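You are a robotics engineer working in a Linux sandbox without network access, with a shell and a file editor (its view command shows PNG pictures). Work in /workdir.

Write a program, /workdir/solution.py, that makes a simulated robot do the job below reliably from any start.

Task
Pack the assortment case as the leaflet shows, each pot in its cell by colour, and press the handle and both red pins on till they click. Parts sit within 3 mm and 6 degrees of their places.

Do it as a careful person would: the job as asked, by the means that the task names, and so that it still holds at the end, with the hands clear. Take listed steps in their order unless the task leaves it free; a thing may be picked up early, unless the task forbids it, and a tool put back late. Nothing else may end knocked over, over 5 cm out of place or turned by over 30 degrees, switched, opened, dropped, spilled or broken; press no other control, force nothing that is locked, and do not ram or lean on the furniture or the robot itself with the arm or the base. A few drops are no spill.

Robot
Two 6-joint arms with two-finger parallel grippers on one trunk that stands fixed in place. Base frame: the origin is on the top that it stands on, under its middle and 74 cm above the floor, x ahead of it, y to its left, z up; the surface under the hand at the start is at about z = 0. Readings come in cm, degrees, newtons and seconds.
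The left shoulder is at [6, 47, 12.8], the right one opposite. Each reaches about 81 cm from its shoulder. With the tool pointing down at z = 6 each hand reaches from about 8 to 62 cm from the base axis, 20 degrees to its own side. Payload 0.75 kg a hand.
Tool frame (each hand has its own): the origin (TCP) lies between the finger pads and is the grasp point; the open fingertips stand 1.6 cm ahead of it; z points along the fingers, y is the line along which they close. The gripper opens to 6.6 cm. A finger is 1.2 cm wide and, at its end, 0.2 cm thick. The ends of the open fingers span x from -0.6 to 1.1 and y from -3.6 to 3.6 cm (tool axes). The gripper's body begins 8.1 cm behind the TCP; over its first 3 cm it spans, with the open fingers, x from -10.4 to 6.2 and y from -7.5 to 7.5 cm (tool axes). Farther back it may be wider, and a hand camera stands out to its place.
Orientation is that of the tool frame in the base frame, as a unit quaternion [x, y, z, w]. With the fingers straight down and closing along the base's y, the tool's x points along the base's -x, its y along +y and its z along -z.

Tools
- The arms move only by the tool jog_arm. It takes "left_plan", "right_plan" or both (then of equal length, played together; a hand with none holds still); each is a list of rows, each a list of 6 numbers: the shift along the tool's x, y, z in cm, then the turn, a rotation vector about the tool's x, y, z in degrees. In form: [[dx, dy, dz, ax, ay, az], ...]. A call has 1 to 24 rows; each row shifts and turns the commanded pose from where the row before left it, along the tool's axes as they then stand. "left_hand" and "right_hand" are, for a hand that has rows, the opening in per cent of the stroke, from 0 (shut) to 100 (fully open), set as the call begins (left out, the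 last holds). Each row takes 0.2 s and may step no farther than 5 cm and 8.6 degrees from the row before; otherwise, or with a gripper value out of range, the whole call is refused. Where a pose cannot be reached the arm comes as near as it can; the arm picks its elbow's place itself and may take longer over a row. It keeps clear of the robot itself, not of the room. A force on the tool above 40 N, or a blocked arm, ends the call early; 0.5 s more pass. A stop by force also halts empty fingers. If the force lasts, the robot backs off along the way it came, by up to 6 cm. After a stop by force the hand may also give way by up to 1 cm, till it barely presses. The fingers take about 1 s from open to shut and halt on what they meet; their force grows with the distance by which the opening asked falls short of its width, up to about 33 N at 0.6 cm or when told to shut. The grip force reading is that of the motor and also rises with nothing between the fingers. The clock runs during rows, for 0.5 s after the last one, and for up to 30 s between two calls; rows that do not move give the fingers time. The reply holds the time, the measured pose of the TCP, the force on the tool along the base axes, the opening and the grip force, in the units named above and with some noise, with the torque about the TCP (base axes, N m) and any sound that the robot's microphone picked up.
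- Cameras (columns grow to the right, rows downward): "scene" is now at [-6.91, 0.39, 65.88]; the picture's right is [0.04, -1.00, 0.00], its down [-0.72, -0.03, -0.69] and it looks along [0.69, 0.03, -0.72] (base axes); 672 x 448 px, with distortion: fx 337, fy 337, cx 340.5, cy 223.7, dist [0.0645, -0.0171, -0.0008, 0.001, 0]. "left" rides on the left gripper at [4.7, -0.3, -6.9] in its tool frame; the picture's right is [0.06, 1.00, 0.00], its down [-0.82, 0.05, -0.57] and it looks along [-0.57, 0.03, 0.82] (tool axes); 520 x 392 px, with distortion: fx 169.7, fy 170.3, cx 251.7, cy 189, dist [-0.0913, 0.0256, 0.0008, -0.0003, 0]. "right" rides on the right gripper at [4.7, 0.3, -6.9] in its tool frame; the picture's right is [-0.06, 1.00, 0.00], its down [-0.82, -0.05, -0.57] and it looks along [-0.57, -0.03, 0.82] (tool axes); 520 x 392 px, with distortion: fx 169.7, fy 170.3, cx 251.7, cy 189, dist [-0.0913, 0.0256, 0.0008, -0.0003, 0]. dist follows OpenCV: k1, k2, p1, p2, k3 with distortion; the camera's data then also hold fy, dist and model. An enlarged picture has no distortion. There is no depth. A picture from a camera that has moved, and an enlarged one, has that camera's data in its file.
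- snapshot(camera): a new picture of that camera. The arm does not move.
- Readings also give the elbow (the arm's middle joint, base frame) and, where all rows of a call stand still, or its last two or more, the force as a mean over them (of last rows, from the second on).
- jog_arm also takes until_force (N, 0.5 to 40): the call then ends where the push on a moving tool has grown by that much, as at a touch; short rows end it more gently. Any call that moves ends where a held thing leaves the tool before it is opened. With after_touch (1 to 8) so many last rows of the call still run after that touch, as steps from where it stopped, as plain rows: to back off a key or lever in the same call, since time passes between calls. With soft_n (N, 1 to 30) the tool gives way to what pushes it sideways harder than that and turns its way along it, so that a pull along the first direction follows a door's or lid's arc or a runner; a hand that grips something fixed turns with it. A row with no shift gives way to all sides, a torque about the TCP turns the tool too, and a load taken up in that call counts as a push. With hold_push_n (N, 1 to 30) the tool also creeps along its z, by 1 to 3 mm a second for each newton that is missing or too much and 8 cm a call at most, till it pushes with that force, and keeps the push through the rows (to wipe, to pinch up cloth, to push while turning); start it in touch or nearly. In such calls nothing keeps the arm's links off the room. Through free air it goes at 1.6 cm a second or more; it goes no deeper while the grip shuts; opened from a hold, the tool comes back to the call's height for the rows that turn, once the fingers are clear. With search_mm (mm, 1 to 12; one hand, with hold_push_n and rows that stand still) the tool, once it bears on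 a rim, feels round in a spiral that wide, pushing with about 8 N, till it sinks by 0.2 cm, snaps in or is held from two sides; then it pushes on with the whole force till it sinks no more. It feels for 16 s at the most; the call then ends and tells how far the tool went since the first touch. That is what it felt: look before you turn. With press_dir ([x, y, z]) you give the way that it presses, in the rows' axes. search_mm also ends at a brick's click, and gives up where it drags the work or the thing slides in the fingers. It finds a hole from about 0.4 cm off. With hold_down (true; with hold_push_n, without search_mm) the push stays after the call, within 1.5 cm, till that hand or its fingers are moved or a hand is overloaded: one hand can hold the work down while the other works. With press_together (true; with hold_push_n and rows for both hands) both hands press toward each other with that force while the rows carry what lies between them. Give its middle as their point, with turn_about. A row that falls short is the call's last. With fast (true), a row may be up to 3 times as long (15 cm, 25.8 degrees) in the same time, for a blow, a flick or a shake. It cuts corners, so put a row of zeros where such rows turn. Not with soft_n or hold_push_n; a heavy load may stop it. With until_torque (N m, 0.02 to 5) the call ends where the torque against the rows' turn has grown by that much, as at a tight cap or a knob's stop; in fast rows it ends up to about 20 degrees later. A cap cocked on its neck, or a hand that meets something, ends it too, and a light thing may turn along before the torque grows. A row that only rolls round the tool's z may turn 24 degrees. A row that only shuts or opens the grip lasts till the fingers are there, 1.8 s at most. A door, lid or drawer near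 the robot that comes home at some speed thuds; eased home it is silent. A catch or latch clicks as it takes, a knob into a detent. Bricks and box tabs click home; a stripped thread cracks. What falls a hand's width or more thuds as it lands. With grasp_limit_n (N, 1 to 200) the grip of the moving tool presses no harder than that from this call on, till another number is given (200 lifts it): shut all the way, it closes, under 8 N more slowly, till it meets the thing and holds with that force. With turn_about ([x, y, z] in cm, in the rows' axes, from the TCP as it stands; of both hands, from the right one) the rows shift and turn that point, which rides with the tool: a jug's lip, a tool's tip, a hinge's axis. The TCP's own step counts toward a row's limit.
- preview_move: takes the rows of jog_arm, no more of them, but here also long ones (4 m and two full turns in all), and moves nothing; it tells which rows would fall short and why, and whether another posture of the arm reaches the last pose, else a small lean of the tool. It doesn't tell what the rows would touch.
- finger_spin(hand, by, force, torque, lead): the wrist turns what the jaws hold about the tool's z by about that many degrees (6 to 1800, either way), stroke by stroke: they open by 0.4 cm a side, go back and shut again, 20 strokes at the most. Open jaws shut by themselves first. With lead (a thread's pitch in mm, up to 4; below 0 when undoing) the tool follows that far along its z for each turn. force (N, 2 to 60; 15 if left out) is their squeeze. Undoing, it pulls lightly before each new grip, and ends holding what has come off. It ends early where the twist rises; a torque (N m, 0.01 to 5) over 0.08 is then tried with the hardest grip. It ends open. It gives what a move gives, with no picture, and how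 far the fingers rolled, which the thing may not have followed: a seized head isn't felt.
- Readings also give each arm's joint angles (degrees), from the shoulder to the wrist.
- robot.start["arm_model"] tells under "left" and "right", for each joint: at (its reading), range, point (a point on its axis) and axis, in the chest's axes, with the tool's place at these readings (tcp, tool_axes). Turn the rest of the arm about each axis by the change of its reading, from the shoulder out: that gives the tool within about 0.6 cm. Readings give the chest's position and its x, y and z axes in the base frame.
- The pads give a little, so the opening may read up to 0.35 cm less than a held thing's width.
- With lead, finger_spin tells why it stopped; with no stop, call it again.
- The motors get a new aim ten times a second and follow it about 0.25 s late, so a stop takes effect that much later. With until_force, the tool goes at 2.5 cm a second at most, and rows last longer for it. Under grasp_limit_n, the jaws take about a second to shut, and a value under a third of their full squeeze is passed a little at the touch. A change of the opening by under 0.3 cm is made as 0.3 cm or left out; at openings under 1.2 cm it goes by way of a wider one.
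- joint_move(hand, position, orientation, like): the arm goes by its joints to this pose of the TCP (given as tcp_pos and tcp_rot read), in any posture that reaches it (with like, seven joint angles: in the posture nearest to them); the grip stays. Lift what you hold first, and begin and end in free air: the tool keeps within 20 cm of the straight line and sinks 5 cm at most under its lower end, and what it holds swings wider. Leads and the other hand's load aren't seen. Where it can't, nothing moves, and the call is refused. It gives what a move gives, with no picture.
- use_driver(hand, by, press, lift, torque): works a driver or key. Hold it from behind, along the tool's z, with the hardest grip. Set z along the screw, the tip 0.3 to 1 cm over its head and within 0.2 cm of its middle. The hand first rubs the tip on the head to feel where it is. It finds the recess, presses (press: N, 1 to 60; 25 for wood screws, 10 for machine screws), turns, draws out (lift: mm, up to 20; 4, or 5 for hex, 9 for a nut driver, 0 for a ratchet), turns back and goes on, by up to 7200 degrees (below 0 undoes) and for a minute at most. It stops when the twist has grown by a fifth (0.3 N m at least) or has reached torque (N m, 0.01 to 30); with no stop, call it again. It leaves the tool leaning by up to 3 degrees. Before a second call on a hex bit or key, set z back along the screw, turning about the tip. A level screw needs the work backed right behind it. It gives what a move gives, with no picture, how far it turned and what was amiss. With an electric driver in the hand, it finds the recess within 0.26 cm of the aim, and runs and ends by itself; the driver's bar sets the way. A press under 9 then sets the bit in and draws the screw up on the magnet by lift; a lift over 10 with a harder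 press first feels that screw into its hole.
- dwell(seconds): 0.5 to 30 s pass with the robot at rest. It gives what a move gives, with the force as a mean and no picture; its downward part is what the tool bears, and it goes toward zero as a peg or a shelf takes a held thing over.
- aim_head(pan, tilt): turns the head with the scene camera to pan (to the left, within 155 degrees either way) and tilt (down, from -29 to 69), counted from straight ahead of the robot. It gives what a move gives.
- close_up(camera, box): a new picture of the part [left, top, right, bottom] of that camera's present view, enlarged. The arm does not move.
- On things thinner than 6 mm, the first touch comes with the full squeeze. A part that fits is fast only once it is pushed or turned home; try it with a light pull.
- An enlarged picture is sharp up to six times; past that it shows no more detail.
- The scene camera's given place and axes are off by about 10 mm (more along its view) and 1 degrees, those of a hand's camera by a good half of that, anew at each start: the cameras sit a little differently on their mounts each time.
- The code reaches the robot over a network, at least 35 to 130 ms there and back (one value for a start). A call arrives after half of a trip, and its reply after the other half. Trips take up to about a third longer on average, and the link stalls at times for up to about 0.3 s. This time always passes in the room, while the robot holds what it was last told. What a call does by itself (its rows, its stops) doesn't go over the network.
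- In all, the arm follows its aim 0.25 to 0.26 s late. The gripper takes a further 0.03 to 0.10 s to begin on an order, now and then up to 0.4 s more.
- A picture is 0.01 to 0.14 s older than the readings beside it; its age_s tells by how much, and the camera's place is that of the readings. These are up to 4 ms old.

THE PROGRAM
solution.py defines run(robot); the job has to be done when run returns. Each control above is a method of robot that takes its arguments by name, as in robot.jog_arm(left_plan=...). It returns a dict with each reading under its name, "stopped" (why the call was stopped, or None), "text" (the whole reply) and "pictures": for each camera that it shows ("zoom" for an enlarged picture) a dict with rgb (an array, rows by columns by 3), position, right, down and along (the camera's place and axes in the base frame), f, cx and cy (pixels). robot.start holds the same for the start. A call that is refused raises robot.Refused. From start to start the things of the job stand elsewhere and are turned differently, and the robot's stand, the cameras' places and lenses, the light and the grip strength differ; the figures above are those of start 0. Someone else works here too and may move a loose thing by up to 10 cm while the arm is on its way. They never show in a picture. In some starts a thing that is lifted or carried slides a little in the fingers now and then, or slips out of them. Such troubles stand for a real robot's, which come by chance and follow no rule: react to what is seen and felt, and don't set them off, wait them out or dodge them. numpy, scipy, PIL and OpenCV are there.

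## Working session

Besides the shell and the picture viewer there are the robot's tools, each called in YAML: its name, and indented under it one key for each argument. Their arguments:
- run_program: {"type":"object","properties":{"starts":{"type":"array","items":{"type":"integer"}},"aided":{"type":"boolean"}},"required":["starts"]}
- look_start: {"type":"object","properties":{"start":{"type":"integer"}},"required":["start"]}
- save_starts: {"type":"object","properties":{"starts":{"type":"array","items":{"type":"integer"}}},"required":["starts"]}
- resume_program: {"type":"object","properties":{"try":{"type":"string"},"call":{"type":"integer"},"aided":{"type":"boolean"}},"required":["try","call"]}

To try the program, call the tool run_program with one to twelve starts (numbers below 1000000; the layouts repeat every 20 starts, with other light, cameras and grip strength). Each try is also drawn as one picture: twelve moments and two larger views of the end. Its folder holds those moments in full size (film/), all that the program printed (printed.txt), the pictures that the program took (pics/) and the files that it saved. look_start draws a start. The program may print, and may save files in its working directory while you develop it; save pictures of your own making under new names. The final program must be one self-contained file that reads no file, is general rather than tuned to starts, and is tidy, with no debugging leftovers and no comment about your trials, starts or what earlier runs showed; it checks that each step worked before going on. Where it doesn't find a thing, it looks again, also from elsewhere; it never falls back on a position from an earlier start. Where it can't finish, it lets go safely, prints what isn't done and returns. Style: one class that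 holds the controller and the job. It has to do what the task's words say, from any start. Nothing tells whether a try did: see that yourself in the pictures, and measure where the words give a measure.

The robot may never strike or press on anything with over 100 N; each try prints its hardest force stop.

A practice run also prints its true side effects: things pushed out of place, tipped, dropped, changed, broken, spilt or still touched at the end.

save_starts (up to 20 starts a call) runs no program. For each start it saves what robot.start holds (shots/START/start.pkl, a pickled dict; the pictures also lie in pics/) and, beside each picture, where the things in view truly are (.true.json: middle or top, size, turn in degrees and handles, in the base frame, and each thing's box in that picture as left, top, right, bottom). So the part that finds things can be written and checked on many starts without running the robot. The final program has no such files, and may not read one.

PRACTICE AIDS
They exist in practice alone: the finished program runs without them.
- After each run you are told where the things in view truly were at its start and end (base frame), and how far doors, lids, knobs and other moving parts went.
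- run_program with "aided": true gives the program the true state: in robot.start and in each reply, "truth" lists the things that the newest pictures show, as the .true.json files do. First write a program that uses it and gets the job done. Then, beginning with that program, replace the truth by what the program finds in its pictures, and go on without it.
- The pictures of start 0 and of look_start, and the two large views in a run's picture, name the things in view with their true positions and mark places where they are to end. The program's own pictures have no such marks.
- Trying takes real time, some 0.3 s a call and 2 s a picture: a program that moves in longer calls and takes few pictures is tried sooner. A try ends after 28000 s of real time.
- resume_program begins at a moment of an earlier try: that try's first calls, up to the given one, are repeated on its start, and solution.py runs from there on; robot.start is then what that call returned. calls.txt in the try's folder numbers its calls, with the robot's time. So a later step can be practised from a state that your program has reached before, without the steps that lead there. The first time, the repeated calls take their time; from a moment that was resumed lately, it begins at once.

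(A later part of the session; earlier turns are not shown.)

```bash
cd /workdir; cat > solution.py <<'E'
import numpy as np, pickle
from scipy.spatial.transform import Rotation as R
def run(robot):
    s=robot.start
    print(dir(robot))
    r=robot.jog_arm(left_plan=[[2,4,-1,0,0,0]]*6,right_plan=[[2,-4,0,0,0,0]]*6)
    print(r['text']); print(r.keys(), r['pictures'].keys())
    r=robot.snapshot(camera='scene')
    print(r['text']); print(r.keys())
    for box in ([250,105,430,235],[255,120,340,180],[335,120,425,180],[255,160,340,235],[335,175,425,240],[275,225,410,330],[195,225,300,325],[400,215,530,335],[280,270,350,325],[340,270,410,325],[290,228,360,280],[340,228,410,280],[195,290,255,325],[430,295,495,335]):
        r=robot.close_up(camera='scene',box=box)
        p=r['pictures']['zoom']; print({k:(v.shape if k=='rgb' else v) for k,v in p.items()}, r.get('t'))
    print(r['text'])
E
```

```text
(no output)
```

run_program:
  starts: [0]
  aided: true

```text
start 0: the program ran to its end; ended at 3 s after 16 calls; force stops 0; side effects: none; picture: runs/002_start0/film.png
truly, at the start (base frame, cm): long divider middle [47.0, 28.5, 2.3], turned -90.0 degrees; short divider middle [37.0, 31.5, 2.3], turned 0.0 degrees; short divider middle [37.0, 27.5, 2.3], turned 0.0 degrees; short divider middle [37.0, 23.5, 2.3], turned 0.0 degrees; blue-lidded pot middle [39.0, -21.5, 3.6], turned -90.0 degrees; yellow-lidded pot middle [32.6, -15.3, 3.6], turned -90.0 degrees; green-lidded pot middle [45.4, -21.5, 3.6], turned -90.0 degrees; red-lidded pot middle [32.6, -27.7, 3.6], turned -90.0 degrees; red-lidded pot middle [52.8, -35.6, 1.6], turned -156.0 degrees; blue-lidded pot middle [39.0, -27.7, 3.6], turned -90.0 degrees; yellow-lidded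 pot middle [32.6, -21.5, 3.6], turned -90.0 degrees; green-lidded pot middle [39.0, -15.3, 3.6], turned -90.0 degrees; clear case lid middle [44.0, 3.0, 3.2], turned -90.0 degrees; black case handle middle [27.0, 27.5, 2.7], turned -90.0 degrees; red locking pin middle [26.5, -18.7, 4.4], turned -90.0 degrees; red locking pin middle [26.5, -24.3, 4.4], turned -90.0 degrees
truly, at the end (base frame, cm): long divider middle [47.0, 28.5, 2.3], turned -90.0 degrees; short divider middle [37.0, 31.5, 2.3], turned 0.0 degrees; short divider middle [37.0, 27.5, 2.3], turned 0.0 degrees; short divider middle [37.0, 23.5, 2.3], turned 0.0 degrees; blue-lidded pot middle [39.0, -21.5, 3.6], turned -90.0 degrees; yellow-lidded pot middle [32.6, -15.3, 3.6], turned -90.0 degrees; green-lidded pot middle [45.4, -21.5, 3.6], turned -90.0 degrees; red-lidded pot middle [32.6, -27.7, 3.6], turned -90.0 degrees; red-lidded pot middle [52.8, -35.6, 1.6], turned -156.0 degrees; blue-lidded pot middle [39.0, -27.7, 3.6], turned -90.0 degrees; yellow-lidded pot middle [32.6, -21.5, 3.6], turned -90.0 degrees; green-lidded pot middle [39.0, -15.3, 3.6], turned -90.0 degrees; clear case lid middle [44.0, 3.0, 3.2], turned -90.0 degrees; black case handle middle [27.0, 27.5, 2.7], turned -90.0 degrees; red locking pin middle [26.5, -18.7, 4.4], turned -90.0 degrees; red locking pin middle [26.5, -24.3, 4.4], turned -90.0 degrees
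': array([ 0.6941,  0.0299, -0.7192]), 'f': 2326.9, 'cx': 64.5, 'cy': 335.7, 'age_s': 0.026, 'rgb': (448, 672, 3)} None
{'position': array([-6.91,  0.39, 65.88]), 'right': array([ 0.0431, -0.9991,  0.    ]), 'down': array([-0.7186, -0.031 , -0.6948]), 'along': array([ 0.6941,  0.0299, -0.7192]), 'f': 1446.2, 'cx': 327.5, 'cy': -5.9, 'age_s': 0.039, 'rgb': (448, 672, 3)} None
{'position': array([-6.91,  0.39, 65.88]), 'right': array([ 0.0431, -0.9991,  0.    ]), 'down': array([-0.7186, -0.031 , -0.6948]), 'along': array([ 0.6941,  0.0299, -0.7192]), 'f': 1519.4, 'cx': 751.5, 'cy': -6.1, 'age_s': 0.043, 'rgb': (448, 672, 3)} None
{'position': array([-6.91,  0.39, 65.88]), 'right': array([ 0.0431, -0.9991,  0.    ]), 'down': array([-0.7186, -0.031 , -0.6948]), 'along': array([ 0.6941,  0.0299, -0.7192]), 'f': 1267.8, 'cx': -124.7, 'cy': 32.4, 'age_s': 0.036, 'rgb': (448, 672, 3)} None
{'position': array([-6.91,  0.39, 65.88]), 'right': array([ 0.0431, -0.9991,  0.    ]), 'down': array([-0.7186, -0.031 , -0.6948]), 'along': array([ 0.6941,  0.0299, -0.7192]), 'f': 2765.4, 'cx': 544.5, 'cy': -379.1, 'age_s': 0.039, 'rgb': (448, 672, 3)} None
{'position': array([-6.91,  0.39, 65.88]), 'right': array([ 0.0431, -0.9991,  0.    ]), 'down': array([-0.7186, -0.031 , -0.6948]), 'along': array([ 0.6941,  0.0299, -0.7192]), 'f': 2761.4, 'cx': 54.6, 'cy': -377.9, 'age_s': 0.042, 'rgb': (448, 672, 3)} None
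{'position': array([-6.91,  0.39, 65.88]), 'right': array([ 0.0431, -0.9991,  0.    ]), 'down': array([-0.7186, -0.031 , -0.6948]), 'along': array([ 0.6941,  0.0299, -0.7192]), 'f': 2907.7, 'cx': 469.4, 'cy': -37.4, 'age_s': 0.045, 'rgb': (448, 672, 3)} None
{'position': array([-6.91,  0.39, 65.88]), 'right': array([ 0.0431, -0.9991,  0.    ]), 'down': array([-0.7186, -0.031 , -0.6948]), 'along': array([ 0.6941,  0.0299, -0.7192]), 'f': 2907.7, 'cx': 39.0, 'cy': -37.4, 'age_s': 0.048, 'rgb': (448, 672, 3)} None
{'position': array([-6.91,  0.39, 65.88]), 'right': array([ 0.0431, -0.9991,  0.    ]), 'down': array([-0.7186, -0.031 , -0.6948]), 'along': array([ 0.6941,  0.0299, -0.7192]), 'f': 3838.9, 'cx': 1638.3, 'cy': -721.9, 'age_s': 0.051, 'rgb': (448, 672, 3)} None
{'position': array([-6.91,  0.39, 65.88]), 'right': array([ 0.0431, -0.9991,  0.    ]), 'down': array([-0.7186, -0.031 , -0.6948]), 'along': array([ 0.6941,  0.0299, -0.7192]), 'f': 3559.2, 'cx': -934.3, 'cy': -728.9, 'age_s': 0.044, 'rgb': (448, 672, 3)} None
10.56 times; it has an f, cx and cy of its own
```

```bash
cd /workdir; ls runs/002_start0 runs/002_start0/pics; head -c 3500 runs/002_start0/printed.txt; cat runs/002_start0/calls.txt | head -5
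python3 - <<'E'
from PIL import Image
import glob
fs=sorted(glob.glob('/workdir/runs/002_start0/pics/*zoom*.png'))
print(fs)
for k in range(0,len(fs),6):
    W=Image.new('RGB',(672*2,448*3))
    for j,f in enumerate(fs[k:k+6]):
        W.paste(Image.open(f),((j%2)*672,(j//2)*448))
    W.save(f'/tmp/z{k//6}.png')
E
```

```text
runs/002_start0:
calls.txt
film
film.png
pics
printed.txt
solution.py

runs/002_start0/pics:
000_left.json
000_left.png
000_right.json
000_right.png
000_scene.json
000_scene.png
002_scene.json
002_scene.png
003_zoom.json
003_zoom.png
004_zoom.json
004_zoom.png
005_zoom.json
005_zoom.png
006_zoom.json
006_zoom.png
007_zoom.json
007_zoom.png
008_zoom.json
008_zoom.png
009_zoom.json
009_zoom.png
010_zoom.json
010_zoom.png
011_zoom.json
011_zoom.png
012_zoom.json
012_zoom.png
013_zoom.json
013_zoom.png
014_zoom.json
014_zoom.png
015_zoom.json
015_zoom.png
016_zoom.json
016_zoom.png
['Refused', '__class__', '__copy__', '__deepcopy__', '__delattr__', '__dict__', '__dir__', '__doc__', '__eq__', '__firstlineno__', '__format__', '__ge__', '__getattr__', '__getattribute__', '__getstate__', '__gt__', '__hash__', '__init__', '__init_subclass__', '__le__', '__lt__', '__module__', '__ne__', '__new__', '__reduce__', '__reduce_ex__', '__repr__', '__setattr__', '__sizeof__', '__static_attributes__', '__str__', '__subclasshook__', '__weakref__', '_answer', '_n', 'start']
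t: 1.8
left_tcp_pos: [20.73, 37.57, 28.46]
left_tcp_rot: [0.001, 1.0, 0.002, -0.001]
left_force: [1.9, -1.7, 2.3]
left_moment: [-0.08, -0.02, 0.1]
left_grip_width: 6.6
left_gripper_force: 0.1
left_joint angles: [32.8, -33.4, 0.0, 109.3, -0.1, 104.3, 32.5]
left_elbow: [-3.69, 53.2, 41.11]
right_tcp_pos: [19.02, -41.28, 27.51]
right_tcp_rot: [-0.004, 1.0, 0.001, -0.002]
right_force: [0.9, 2.0, 2.7]
right_moment: [0.08, -0.01, -0.07]
right_grip_width: 6.6
right_gripper_force: 0.1
right_joint angles: [23.5, -39.9, 0.0, 114.7, 0.2, 105.4, 23.1]
right_elbow: [-7.4, -52.89, 39.6]
left joints allow a turn about the tool's z of: [200.0, -140.0]
right joints allow a turn about the tool's z of: [150.0, -190.0]
chest position: [0.02, -0.01, 12.8]
chest axes: [[1.0, 0.0, 0.0], [0.0, 1.0, 0.0], [0.0, 0.0, 1.0]]
head pan, tilt: [2.5, 46.0]
dict_keys(['stopped', 'text', 't', 'left_tcp_pos', 'left_tcp_rot', 'left_force', 'left_moment', 'left_grip_width', 'left_gripper_force', 'left_joint angles', 'left_elbow', 'right_tcp_pos', 'right_tcp_rot', 'right_force', 'right_moment', 'right_grip_width', 'right_gripper_force', 'right_joint angles', 'right_elbow', "left joints allow a turn about the tool's z of", "right joints allow a turn about the tool's z of", 'chest position', 'chest axes', 'head pan, tilt', 'truth', 'pictures']) dict_keys([])
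taken
dict_keys(['stopped', 'text', 'taken', 'truth', 'pictures'])
{'position': array([-6.91,  0.39, 65.88]), 'right': array([ 0.0431, -0.9991,  0.    ]), 'down': array([-0.7186, -0.031 , -0.6948]), 'along': array([ 0.6941,  0.0299, -0.7192]), 'f': 1170.5, 'cx': 338.0, 'cy': 408.6, 'age_s': 0.024, 'rgb': (448, 672, 3)} None
{'position': array([-6.91,  0.39, 65.88]), 'right': array([ 0.0431, -0.9991,  0.    ]), 'down': array([-0.7186, -0.031 , -0.6948]), 'along': array([ 0.6941,  0.0299, -0.7192]), 'f': 2535.6, 'cx': 658.0, 'cy': 774.7, 'age_s': 0.027, 'rgb': (448, 672, 3)} None
{'position': array([-6.91,  0.39, 65.88]), 'right': array([ 0.0431, -0.9991,  0.    ]), 'down': array([-0.7186, -0.031 , -0.6948]), 'along': array([ 0.6941,  0.0299, -0.7192]), 'f': 2531.1, 'cx': 41.2, 'cy': 773.7, 'age_s': 0.03, 'rgb': (448, 672, 3)} None
{'position': array([-6.91,  0.39, 65.88]), 'right': array([ 0.0431, -0.9991,  0.    ]), 'down': array([-0.7186, -0.031 , -0.6948]), 'along': array([ 0.6941,  0.0299, -0.7192]), 'f': 2016.8, 'cx': 592.3, 'cy': 380.2, 'age_s': 0.023, 'rgb': (448, 672, 3)} None
{'position': array([-6.91,  0.39, 65.88]), 'right': array([ 0.0431, -0.9991,  0.    ]), 'down': array([-0.7186, -0.031 , -0.6948]), 'along': array([ 0.6941,  0.0299, -0.7192]), 'f': 2326.9, 'cx': 64.5, 'cy': 335.7, 'age_s': 0.026, 'rgb': (448, 672, 3)} None
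{'position': array([-6.91,  0.39, 65.88]), 'right': array([ 0.0431, -0.9991,  0.    ]), 'down': array([-0.7186, -0.031 , -0.6948]), 'along': array([ 0.6941,  0.0299, -0.7192]), 'f': 1446.2, 'cx': 327.5, 'cy': -5.9, 'age_s': 0.039, 'rgb': (448, 672, 3)} None
{'position': array([-6.91,  0.39, 65.88]), 'right': array1 1.8 s jog_arm
2 1.8 s snapshot
3 1.9 s close_up
4 2.0 s close_up
5 2.0 s close_up
['/workdir/runs/002_start0/pics/003_zoom.png', '/workdir/runs/002_start0/pics/004_zoom.png', '/workdir/runs/002_start0/pics/005_zoom.png', '/workdir/runs/002_start0/pics/006_zoom.png', '/workdir/runs/002_start0/pics/007_zoom.png', '/workdir/runs/002_start0/pics/008_zoom.png', '/workdir/runs/002_start0/pics/009_zoom.png', '/workdir/runs/002_start0/pics/010_zoom.png', '/workdir/runs/002_start0/pics/011_zoom.png', '/workdir/runs/002_start0/pics/012_zoom.png', '/workdir/runs/002_start0/pics/013_zoom.png', '/workdir/runs/002_start0/pics/014_zoom.png', '/workdir/runs/002_start0/pics/015_zoom.png', '/workdir/runs/002_start0/pics/016_zoom.png']
```

View /tmp/z0.png

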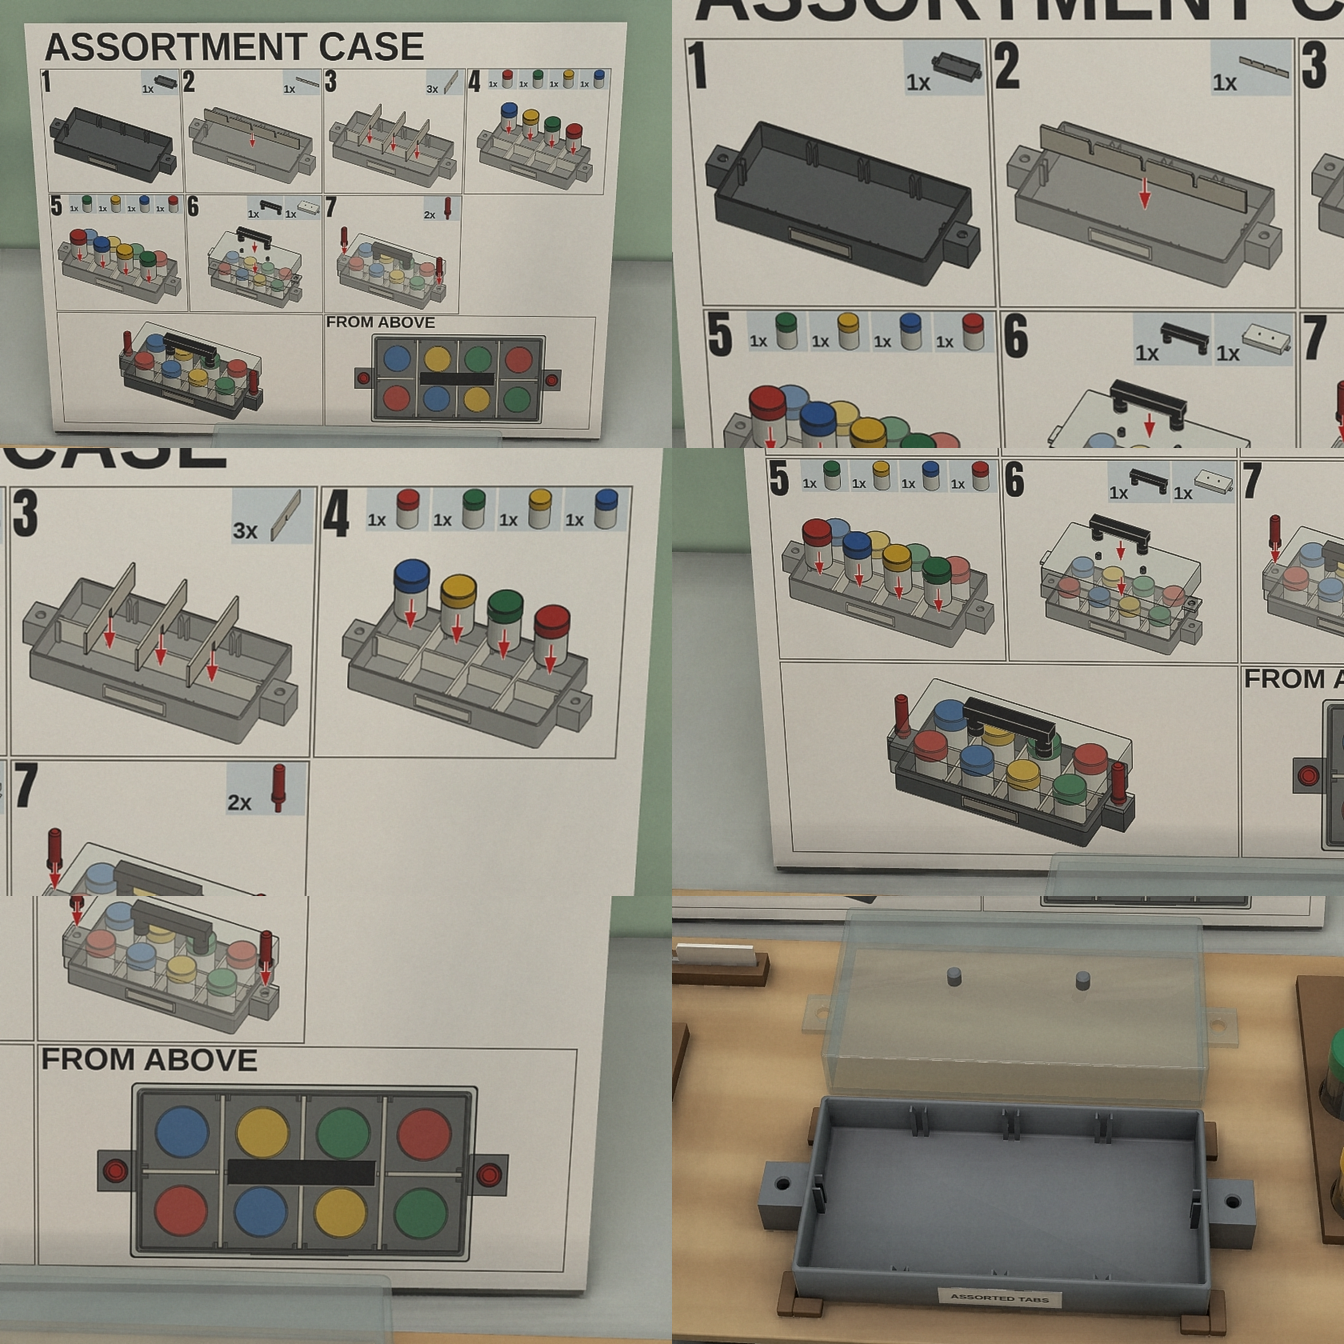

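View /tmp/z1.png

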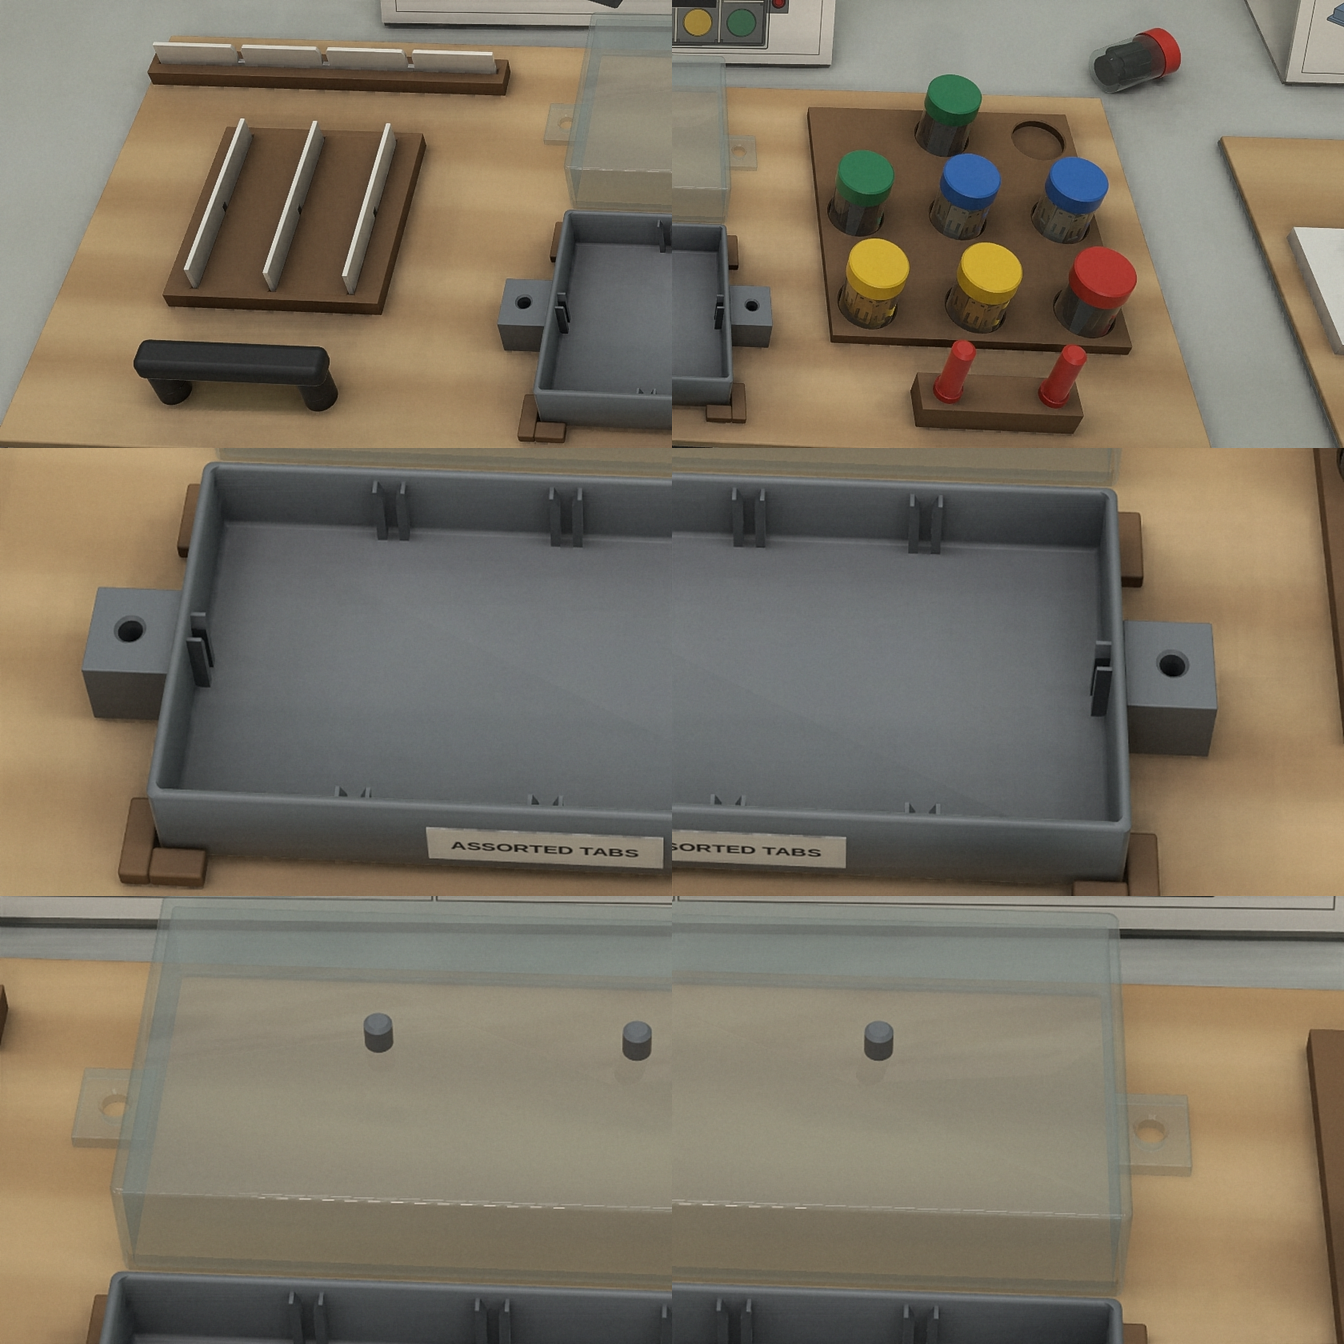

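View /workdir/runs/002_start0/film.png

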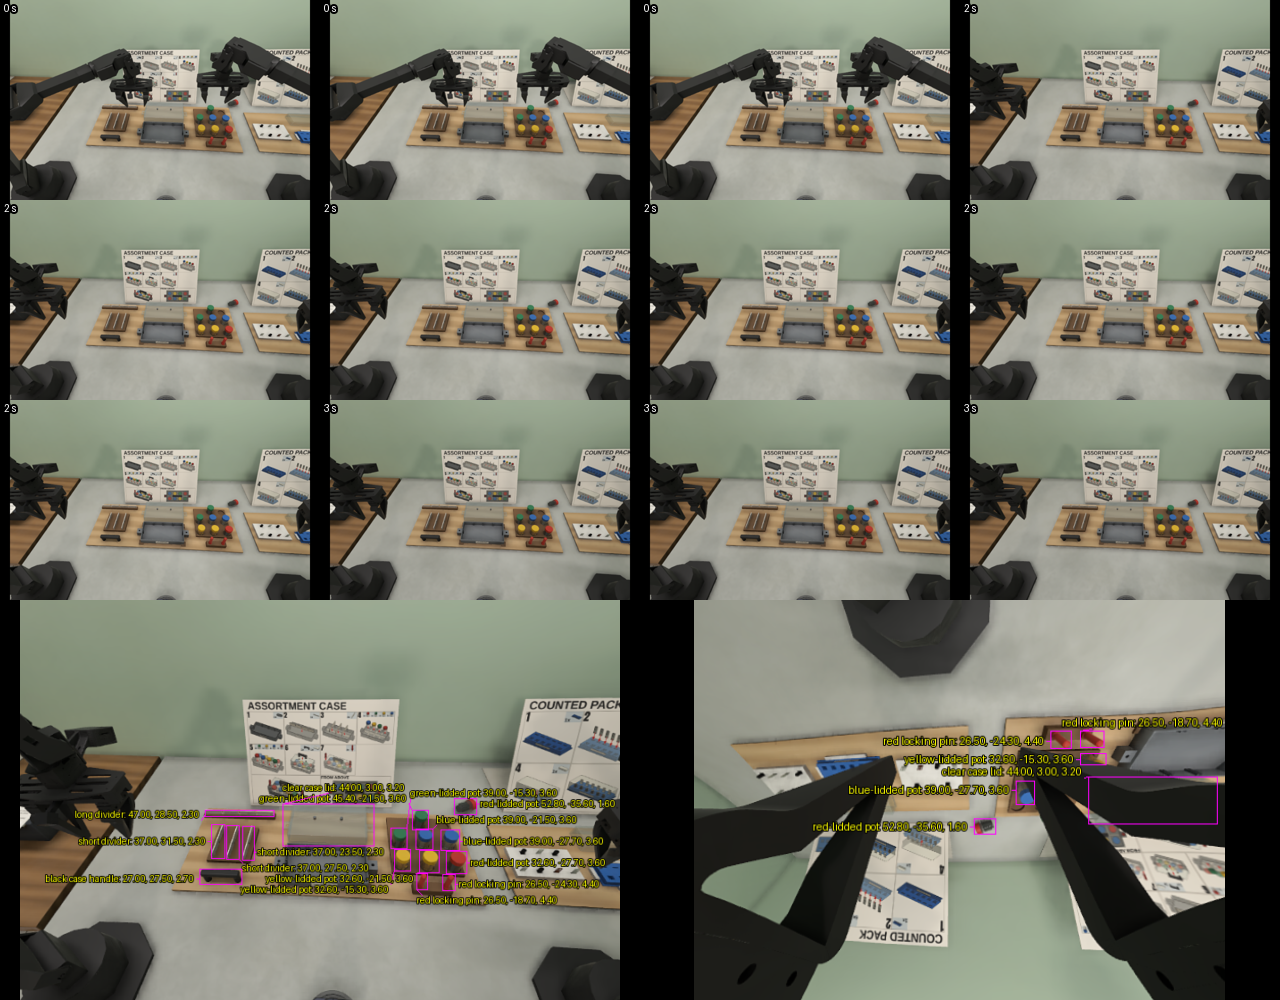

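```bash
cd /workdir; cat > solution.py <<'E'
import numpy as np, pickle, os, sys
from scipy.spatial.transform import Rotation as R
def run(robot):
    print(os.getcwd(), os.listdir('.'), os.path.exists('/workdir/shots'), os.cpu_count())
    def pr(tag,r):
        o=tag.ljust(14)+' t %.1f'%r['t']
        for h in('left','right'):
            e=(R.from_quat(r[h+'_tcp_rot'])*R.from_quat([0,1,0,0]).inv()).as_rotvec(degrees=True)
            o+=' | %s %s F%s'%(r[h+'_tcp_pos'],e.round(1),r[h+'_force'])
        print(o, r['stopped'] or '')
    pr('start',robot.start)
    def j(tag,rows,**k):
        r=robot.jog_arm(left_plan=rows,right_plan=rows,**k); pr(tag,r); return r
    Z=[0]*6
    j('zero',[Z]); j('zero',[Z]*5)
    j('down',[[0,0,2.5,0,0,0]]*4)
    j('zero',[Z]); j('zero',[Z]*10); 
    r=robot.dwell(seconds=3); pr('dwell',r)
    for ax in range(3):
        for sg in (1,-1):
            for i in range(8):
                row=[0]*6; row[ax]=0.1*sg
                j('ax%d %+.1f'%(ax,0.1*sg),[row])
    for ax in range(3,6):
        for sg in (1,-1):
            for i in range(4):
                row=[0]*6; row[ax]=0.6*sg
                j('ax%d %+.1f'%(ax,0.6*sg),[row])
    for g in (50,20,5,0,30,100):
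        r=robot.jog_arm(left_plan=[Z],left_hand=g); print(g,r['t'],r['left_grip_width'],r['left_gripper_force'])
    print(r['text'])
    print(robot.preview_move(left_plan=[[0,0,0,0,0,170]]))
E
```

```text
(no output)
```

run_program:
  starts: [0]

```text
start 0: the program ran to its end; ended at 74 s after 85 calls; force stops 0; side effects: none; picture: runs/003_start0/film.png
truly, at the start (base frame, cm): long divider middle [47.0, 28.5, 2.3], turned -90.0 degrees; short divider middle [37.0, 31.5, 2.3], turned 0.0 degrees; short divider middle [37.0, 27.5, 2.3], turned 0.0 degrees; short divider middle [37.0, 23.5, 2.3], turned 0.0 degrees; blue-lidded pot middle [39.0, -21.5, 3.6], turned -90.0 degrees; yellow-lidded pot middle [32.6, -15.3, 3.6], turned -90.0 degrees; green-lidded pot middle [45.4, -21.5, 3.6], turned -90.0 degrees; red-lidded pot middle [32.6, -27.7, 3.6], turned -90.0 degrees; red-lidded pot middle [52.8, -35.6, 1.6], turned -156.0 degrees; blue-lidded pot middle [39.0, -27.7, 3.6], turned -90.0 degrees; yellow-lidded pot middle [32.6, -21.5, 3.6], turned -90.0 degrees; green-lidded pot middle [39.0, -15.3, 3.6], turned -90.0 degrees; clear case lid middle [44.0, 3.0, 3.2], turned -90.0 degrees; black case handle middle [27.0, 27.5, 2.7], turned -90.0 degrees; red locking pin middle [26.5, -18.7, 4.4], turned -90.0 degrees; red locking pin middle [26.5, -24.3, 4.4], turned -90.0 degrees
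truly, at the end (base frame, cm): long divider middle [47.0, 28.5, 2.3], turned -90.0 degrees; short divider middle [37.0, 31.5, 2.3], turned 0.0 degrees; short divider middle [37.0, 27.5, 2.3], turned 0.0 degrees; short divider middle [37.0, 23.5, 2.3], turned 0.0 degrees; blue-lidded pot middle [39.0, -21.5, 3.6], turned -90.0 degrees; yellow-lidded pot middle [32.6, -15.3, 3.6], turned -90.0 degrees; green-lidded pot middle [45.4, -21.5, 3.6], turned -90.0 degrees; red-lidded pot middle [32.6, -27.7, 3.6], turned -90.0 degrees; red-lidded pot middle [52.8, -35.6, 1.6], turned -156.0 degrees; blue-lidded pot middle [39.0, -27.7, 3.6], turned -90.0 degrees; yellow-lidded pot middle [32.6, -21.5, 3.6], turned -90.0 degrees; green-lidded pot middle [39.0, -15.3, 3.6], turned -90.0 degrees; clear case lid middle [44.0, 3.0, 3.2], turned -90.0 degrees; black case handle middle [27.0, 27.5, 2.7], turned -90.0 degrees; red locking pin middle [26.5, -18.7, 4.4], turned -90.0 degrees; red locking pin middle [26.5, -24.3, 4.4], turned -90.0 degrees
1, -17.5, 16.7] [-1.3  2.7  0.6] F[-1.1, -3.1, -2.2] 
ax4 -0.6       t 59.0 | [32.58, 14.09, 11.71] [ 1.   1.6 -0.3] F[3.7, -4.5, 0.0] | [30.9, -17.5, 16.71] [-1.3  1.8  0.6] F[2.2, 1.7, 0.7] 
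ax4 -0.6       t 59.8 | [32.5, 14.07, 11.71] [ 1.3  1.1 -0.3] F[4.3, -5.1, 0.8] | [31.06, -17.4, 16.66] [-1.3  1.3  0.3] F[4.6, 4.9, 1.5] 
ax5 +0.6       t 60.5 | [32.52, 14.04, 11.67] [ 1.3  1.1 -0.3] F[4.2, -6.1, 0.9] | [31.03, -17.38, 16.63] [-1.1  1.3 -0.2] F[1.8, 1.0, -0.7] 
ax5 +0.6       t 61.3 | [32.52, 14.04, 11.73] [ 1.1  1.  -0.9] F[4.9, -6.7, -0.7] | [31.01, -17.4, 16.63] [-1.3  1.4 -0.7] F[2.2, 1.7, -0.2] 
ax5 +0.6       t 62.1 | [32.5, 14.08, 11.69] [ 1.1  1.  -1.4] F[5.0, -6.6, -0.3] | [30.98, -17.42, 16.64] [-1.4  1.4 -1. ] F[1.5, 0.0, -0.4] 
ax5 +0.6       t 62.8 | [32.5, 14.07, 11.69] [ 1.1  1.  -1.8] F[3.3, -4.4, -1.4] | [30.99, -17.36, 16.61] [-1.1  1.1 -1.8] F[3.6, 2.8, -0.6] 
ax5 -0.6       t 63.7 | [32.46, 14.13, 11.69] [ 1.4  1.1 -1.8] F[0.9, 0.3, -0.8] | [30.96, -17.4, 16.61] [-1.3  1.3 -1.8] F[1.3, 2.2, -0.1] 
ax5 -0.6       t 64.5 | [32.43, 14.15, 11.69] [ 1.5  1.1 -1.3] F[-0.6, 0.4, -1.4] | [30.98, -17.42, 16.61] [-1.3  1.3 -1.6] F[2.0, 1.4, -0.4] 
ax5 -0.6       t 65.2 | [32.42, 14.15, 11.69] [ 1.5  1.1 -0.9] F[2.4, -1.5, -1.2] | [30.98, -17.35, 16.61] [-1.   1.3 -1. ] F[2.5, 4.2, -0.2] 
ax5 -0.6       t 66.1 | [32.42, 14.14, 11.69] [ 1.5  1.1 -0.6] F[1.5, -0.2, -0.6] | [30.98, -17.41, 16.61] [-1.4  1.1 -0.5] F[3.4, 4.0, 0.3] 
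50 67.3 3.3 0.0
20 68.2 1.29 0.1
5 69.2 0.41 0.1
0 70.5 0.0 25.8
30 71.7 2.01 0.1
100 73.4 6.6 0.1
t: 73.4
left_tcp_pos: [32.42, 14.14, 11.7]
left_tcp_rot: [0.002, 1.0, 0.013, -0.01]
left_force: [0.7, -0.6, -2.2]
left_mean force: [0.29, 0.27, -1.5]
left_moment: [-0.04, -0.06, -0.02]
left_grip_width: 6.6
left_gripper_force: 0.1
left_joint angles: [51.2, 16.1, 0.0, 90.1, 0.0, 75.8, 51.0]
left_elbow: [14.82, 36.1, 39.99]
right_tcp_pos: [30.96, -17.34, 16.6]
right_tcp_rot: [0.001, 1.0, -0.01, -0.01]
right_force: [3.0, 4.8, 0.4]
right_mean force: [4.38, 5.03, 1.56]
right_moment: [-0.08, -0.03, -0.11]
right_grip_width: 6.6
right_gripper_force: 0.0
right_joint angles: [49.8, 7.5, 0.0, 92.5, 0.2, 81.7, 49.8]
right_elbow: [12.3, -39.5, 41.8]
left joints allow a turn about the tool's z of: [220.0, -120.0]
chest position: [0.02, -0.01, 12.8]
chest axes: [[1.0, 0.0, 0.0], [0.0, 1.0, 0.0], [0.0, 0.0, 1.0]]
head pan, tilt: [2.5, 46.0]
{'stopped': None, 'text': 'every row is in reach', 'every row is in reach': '', 'pictures': {}}
```

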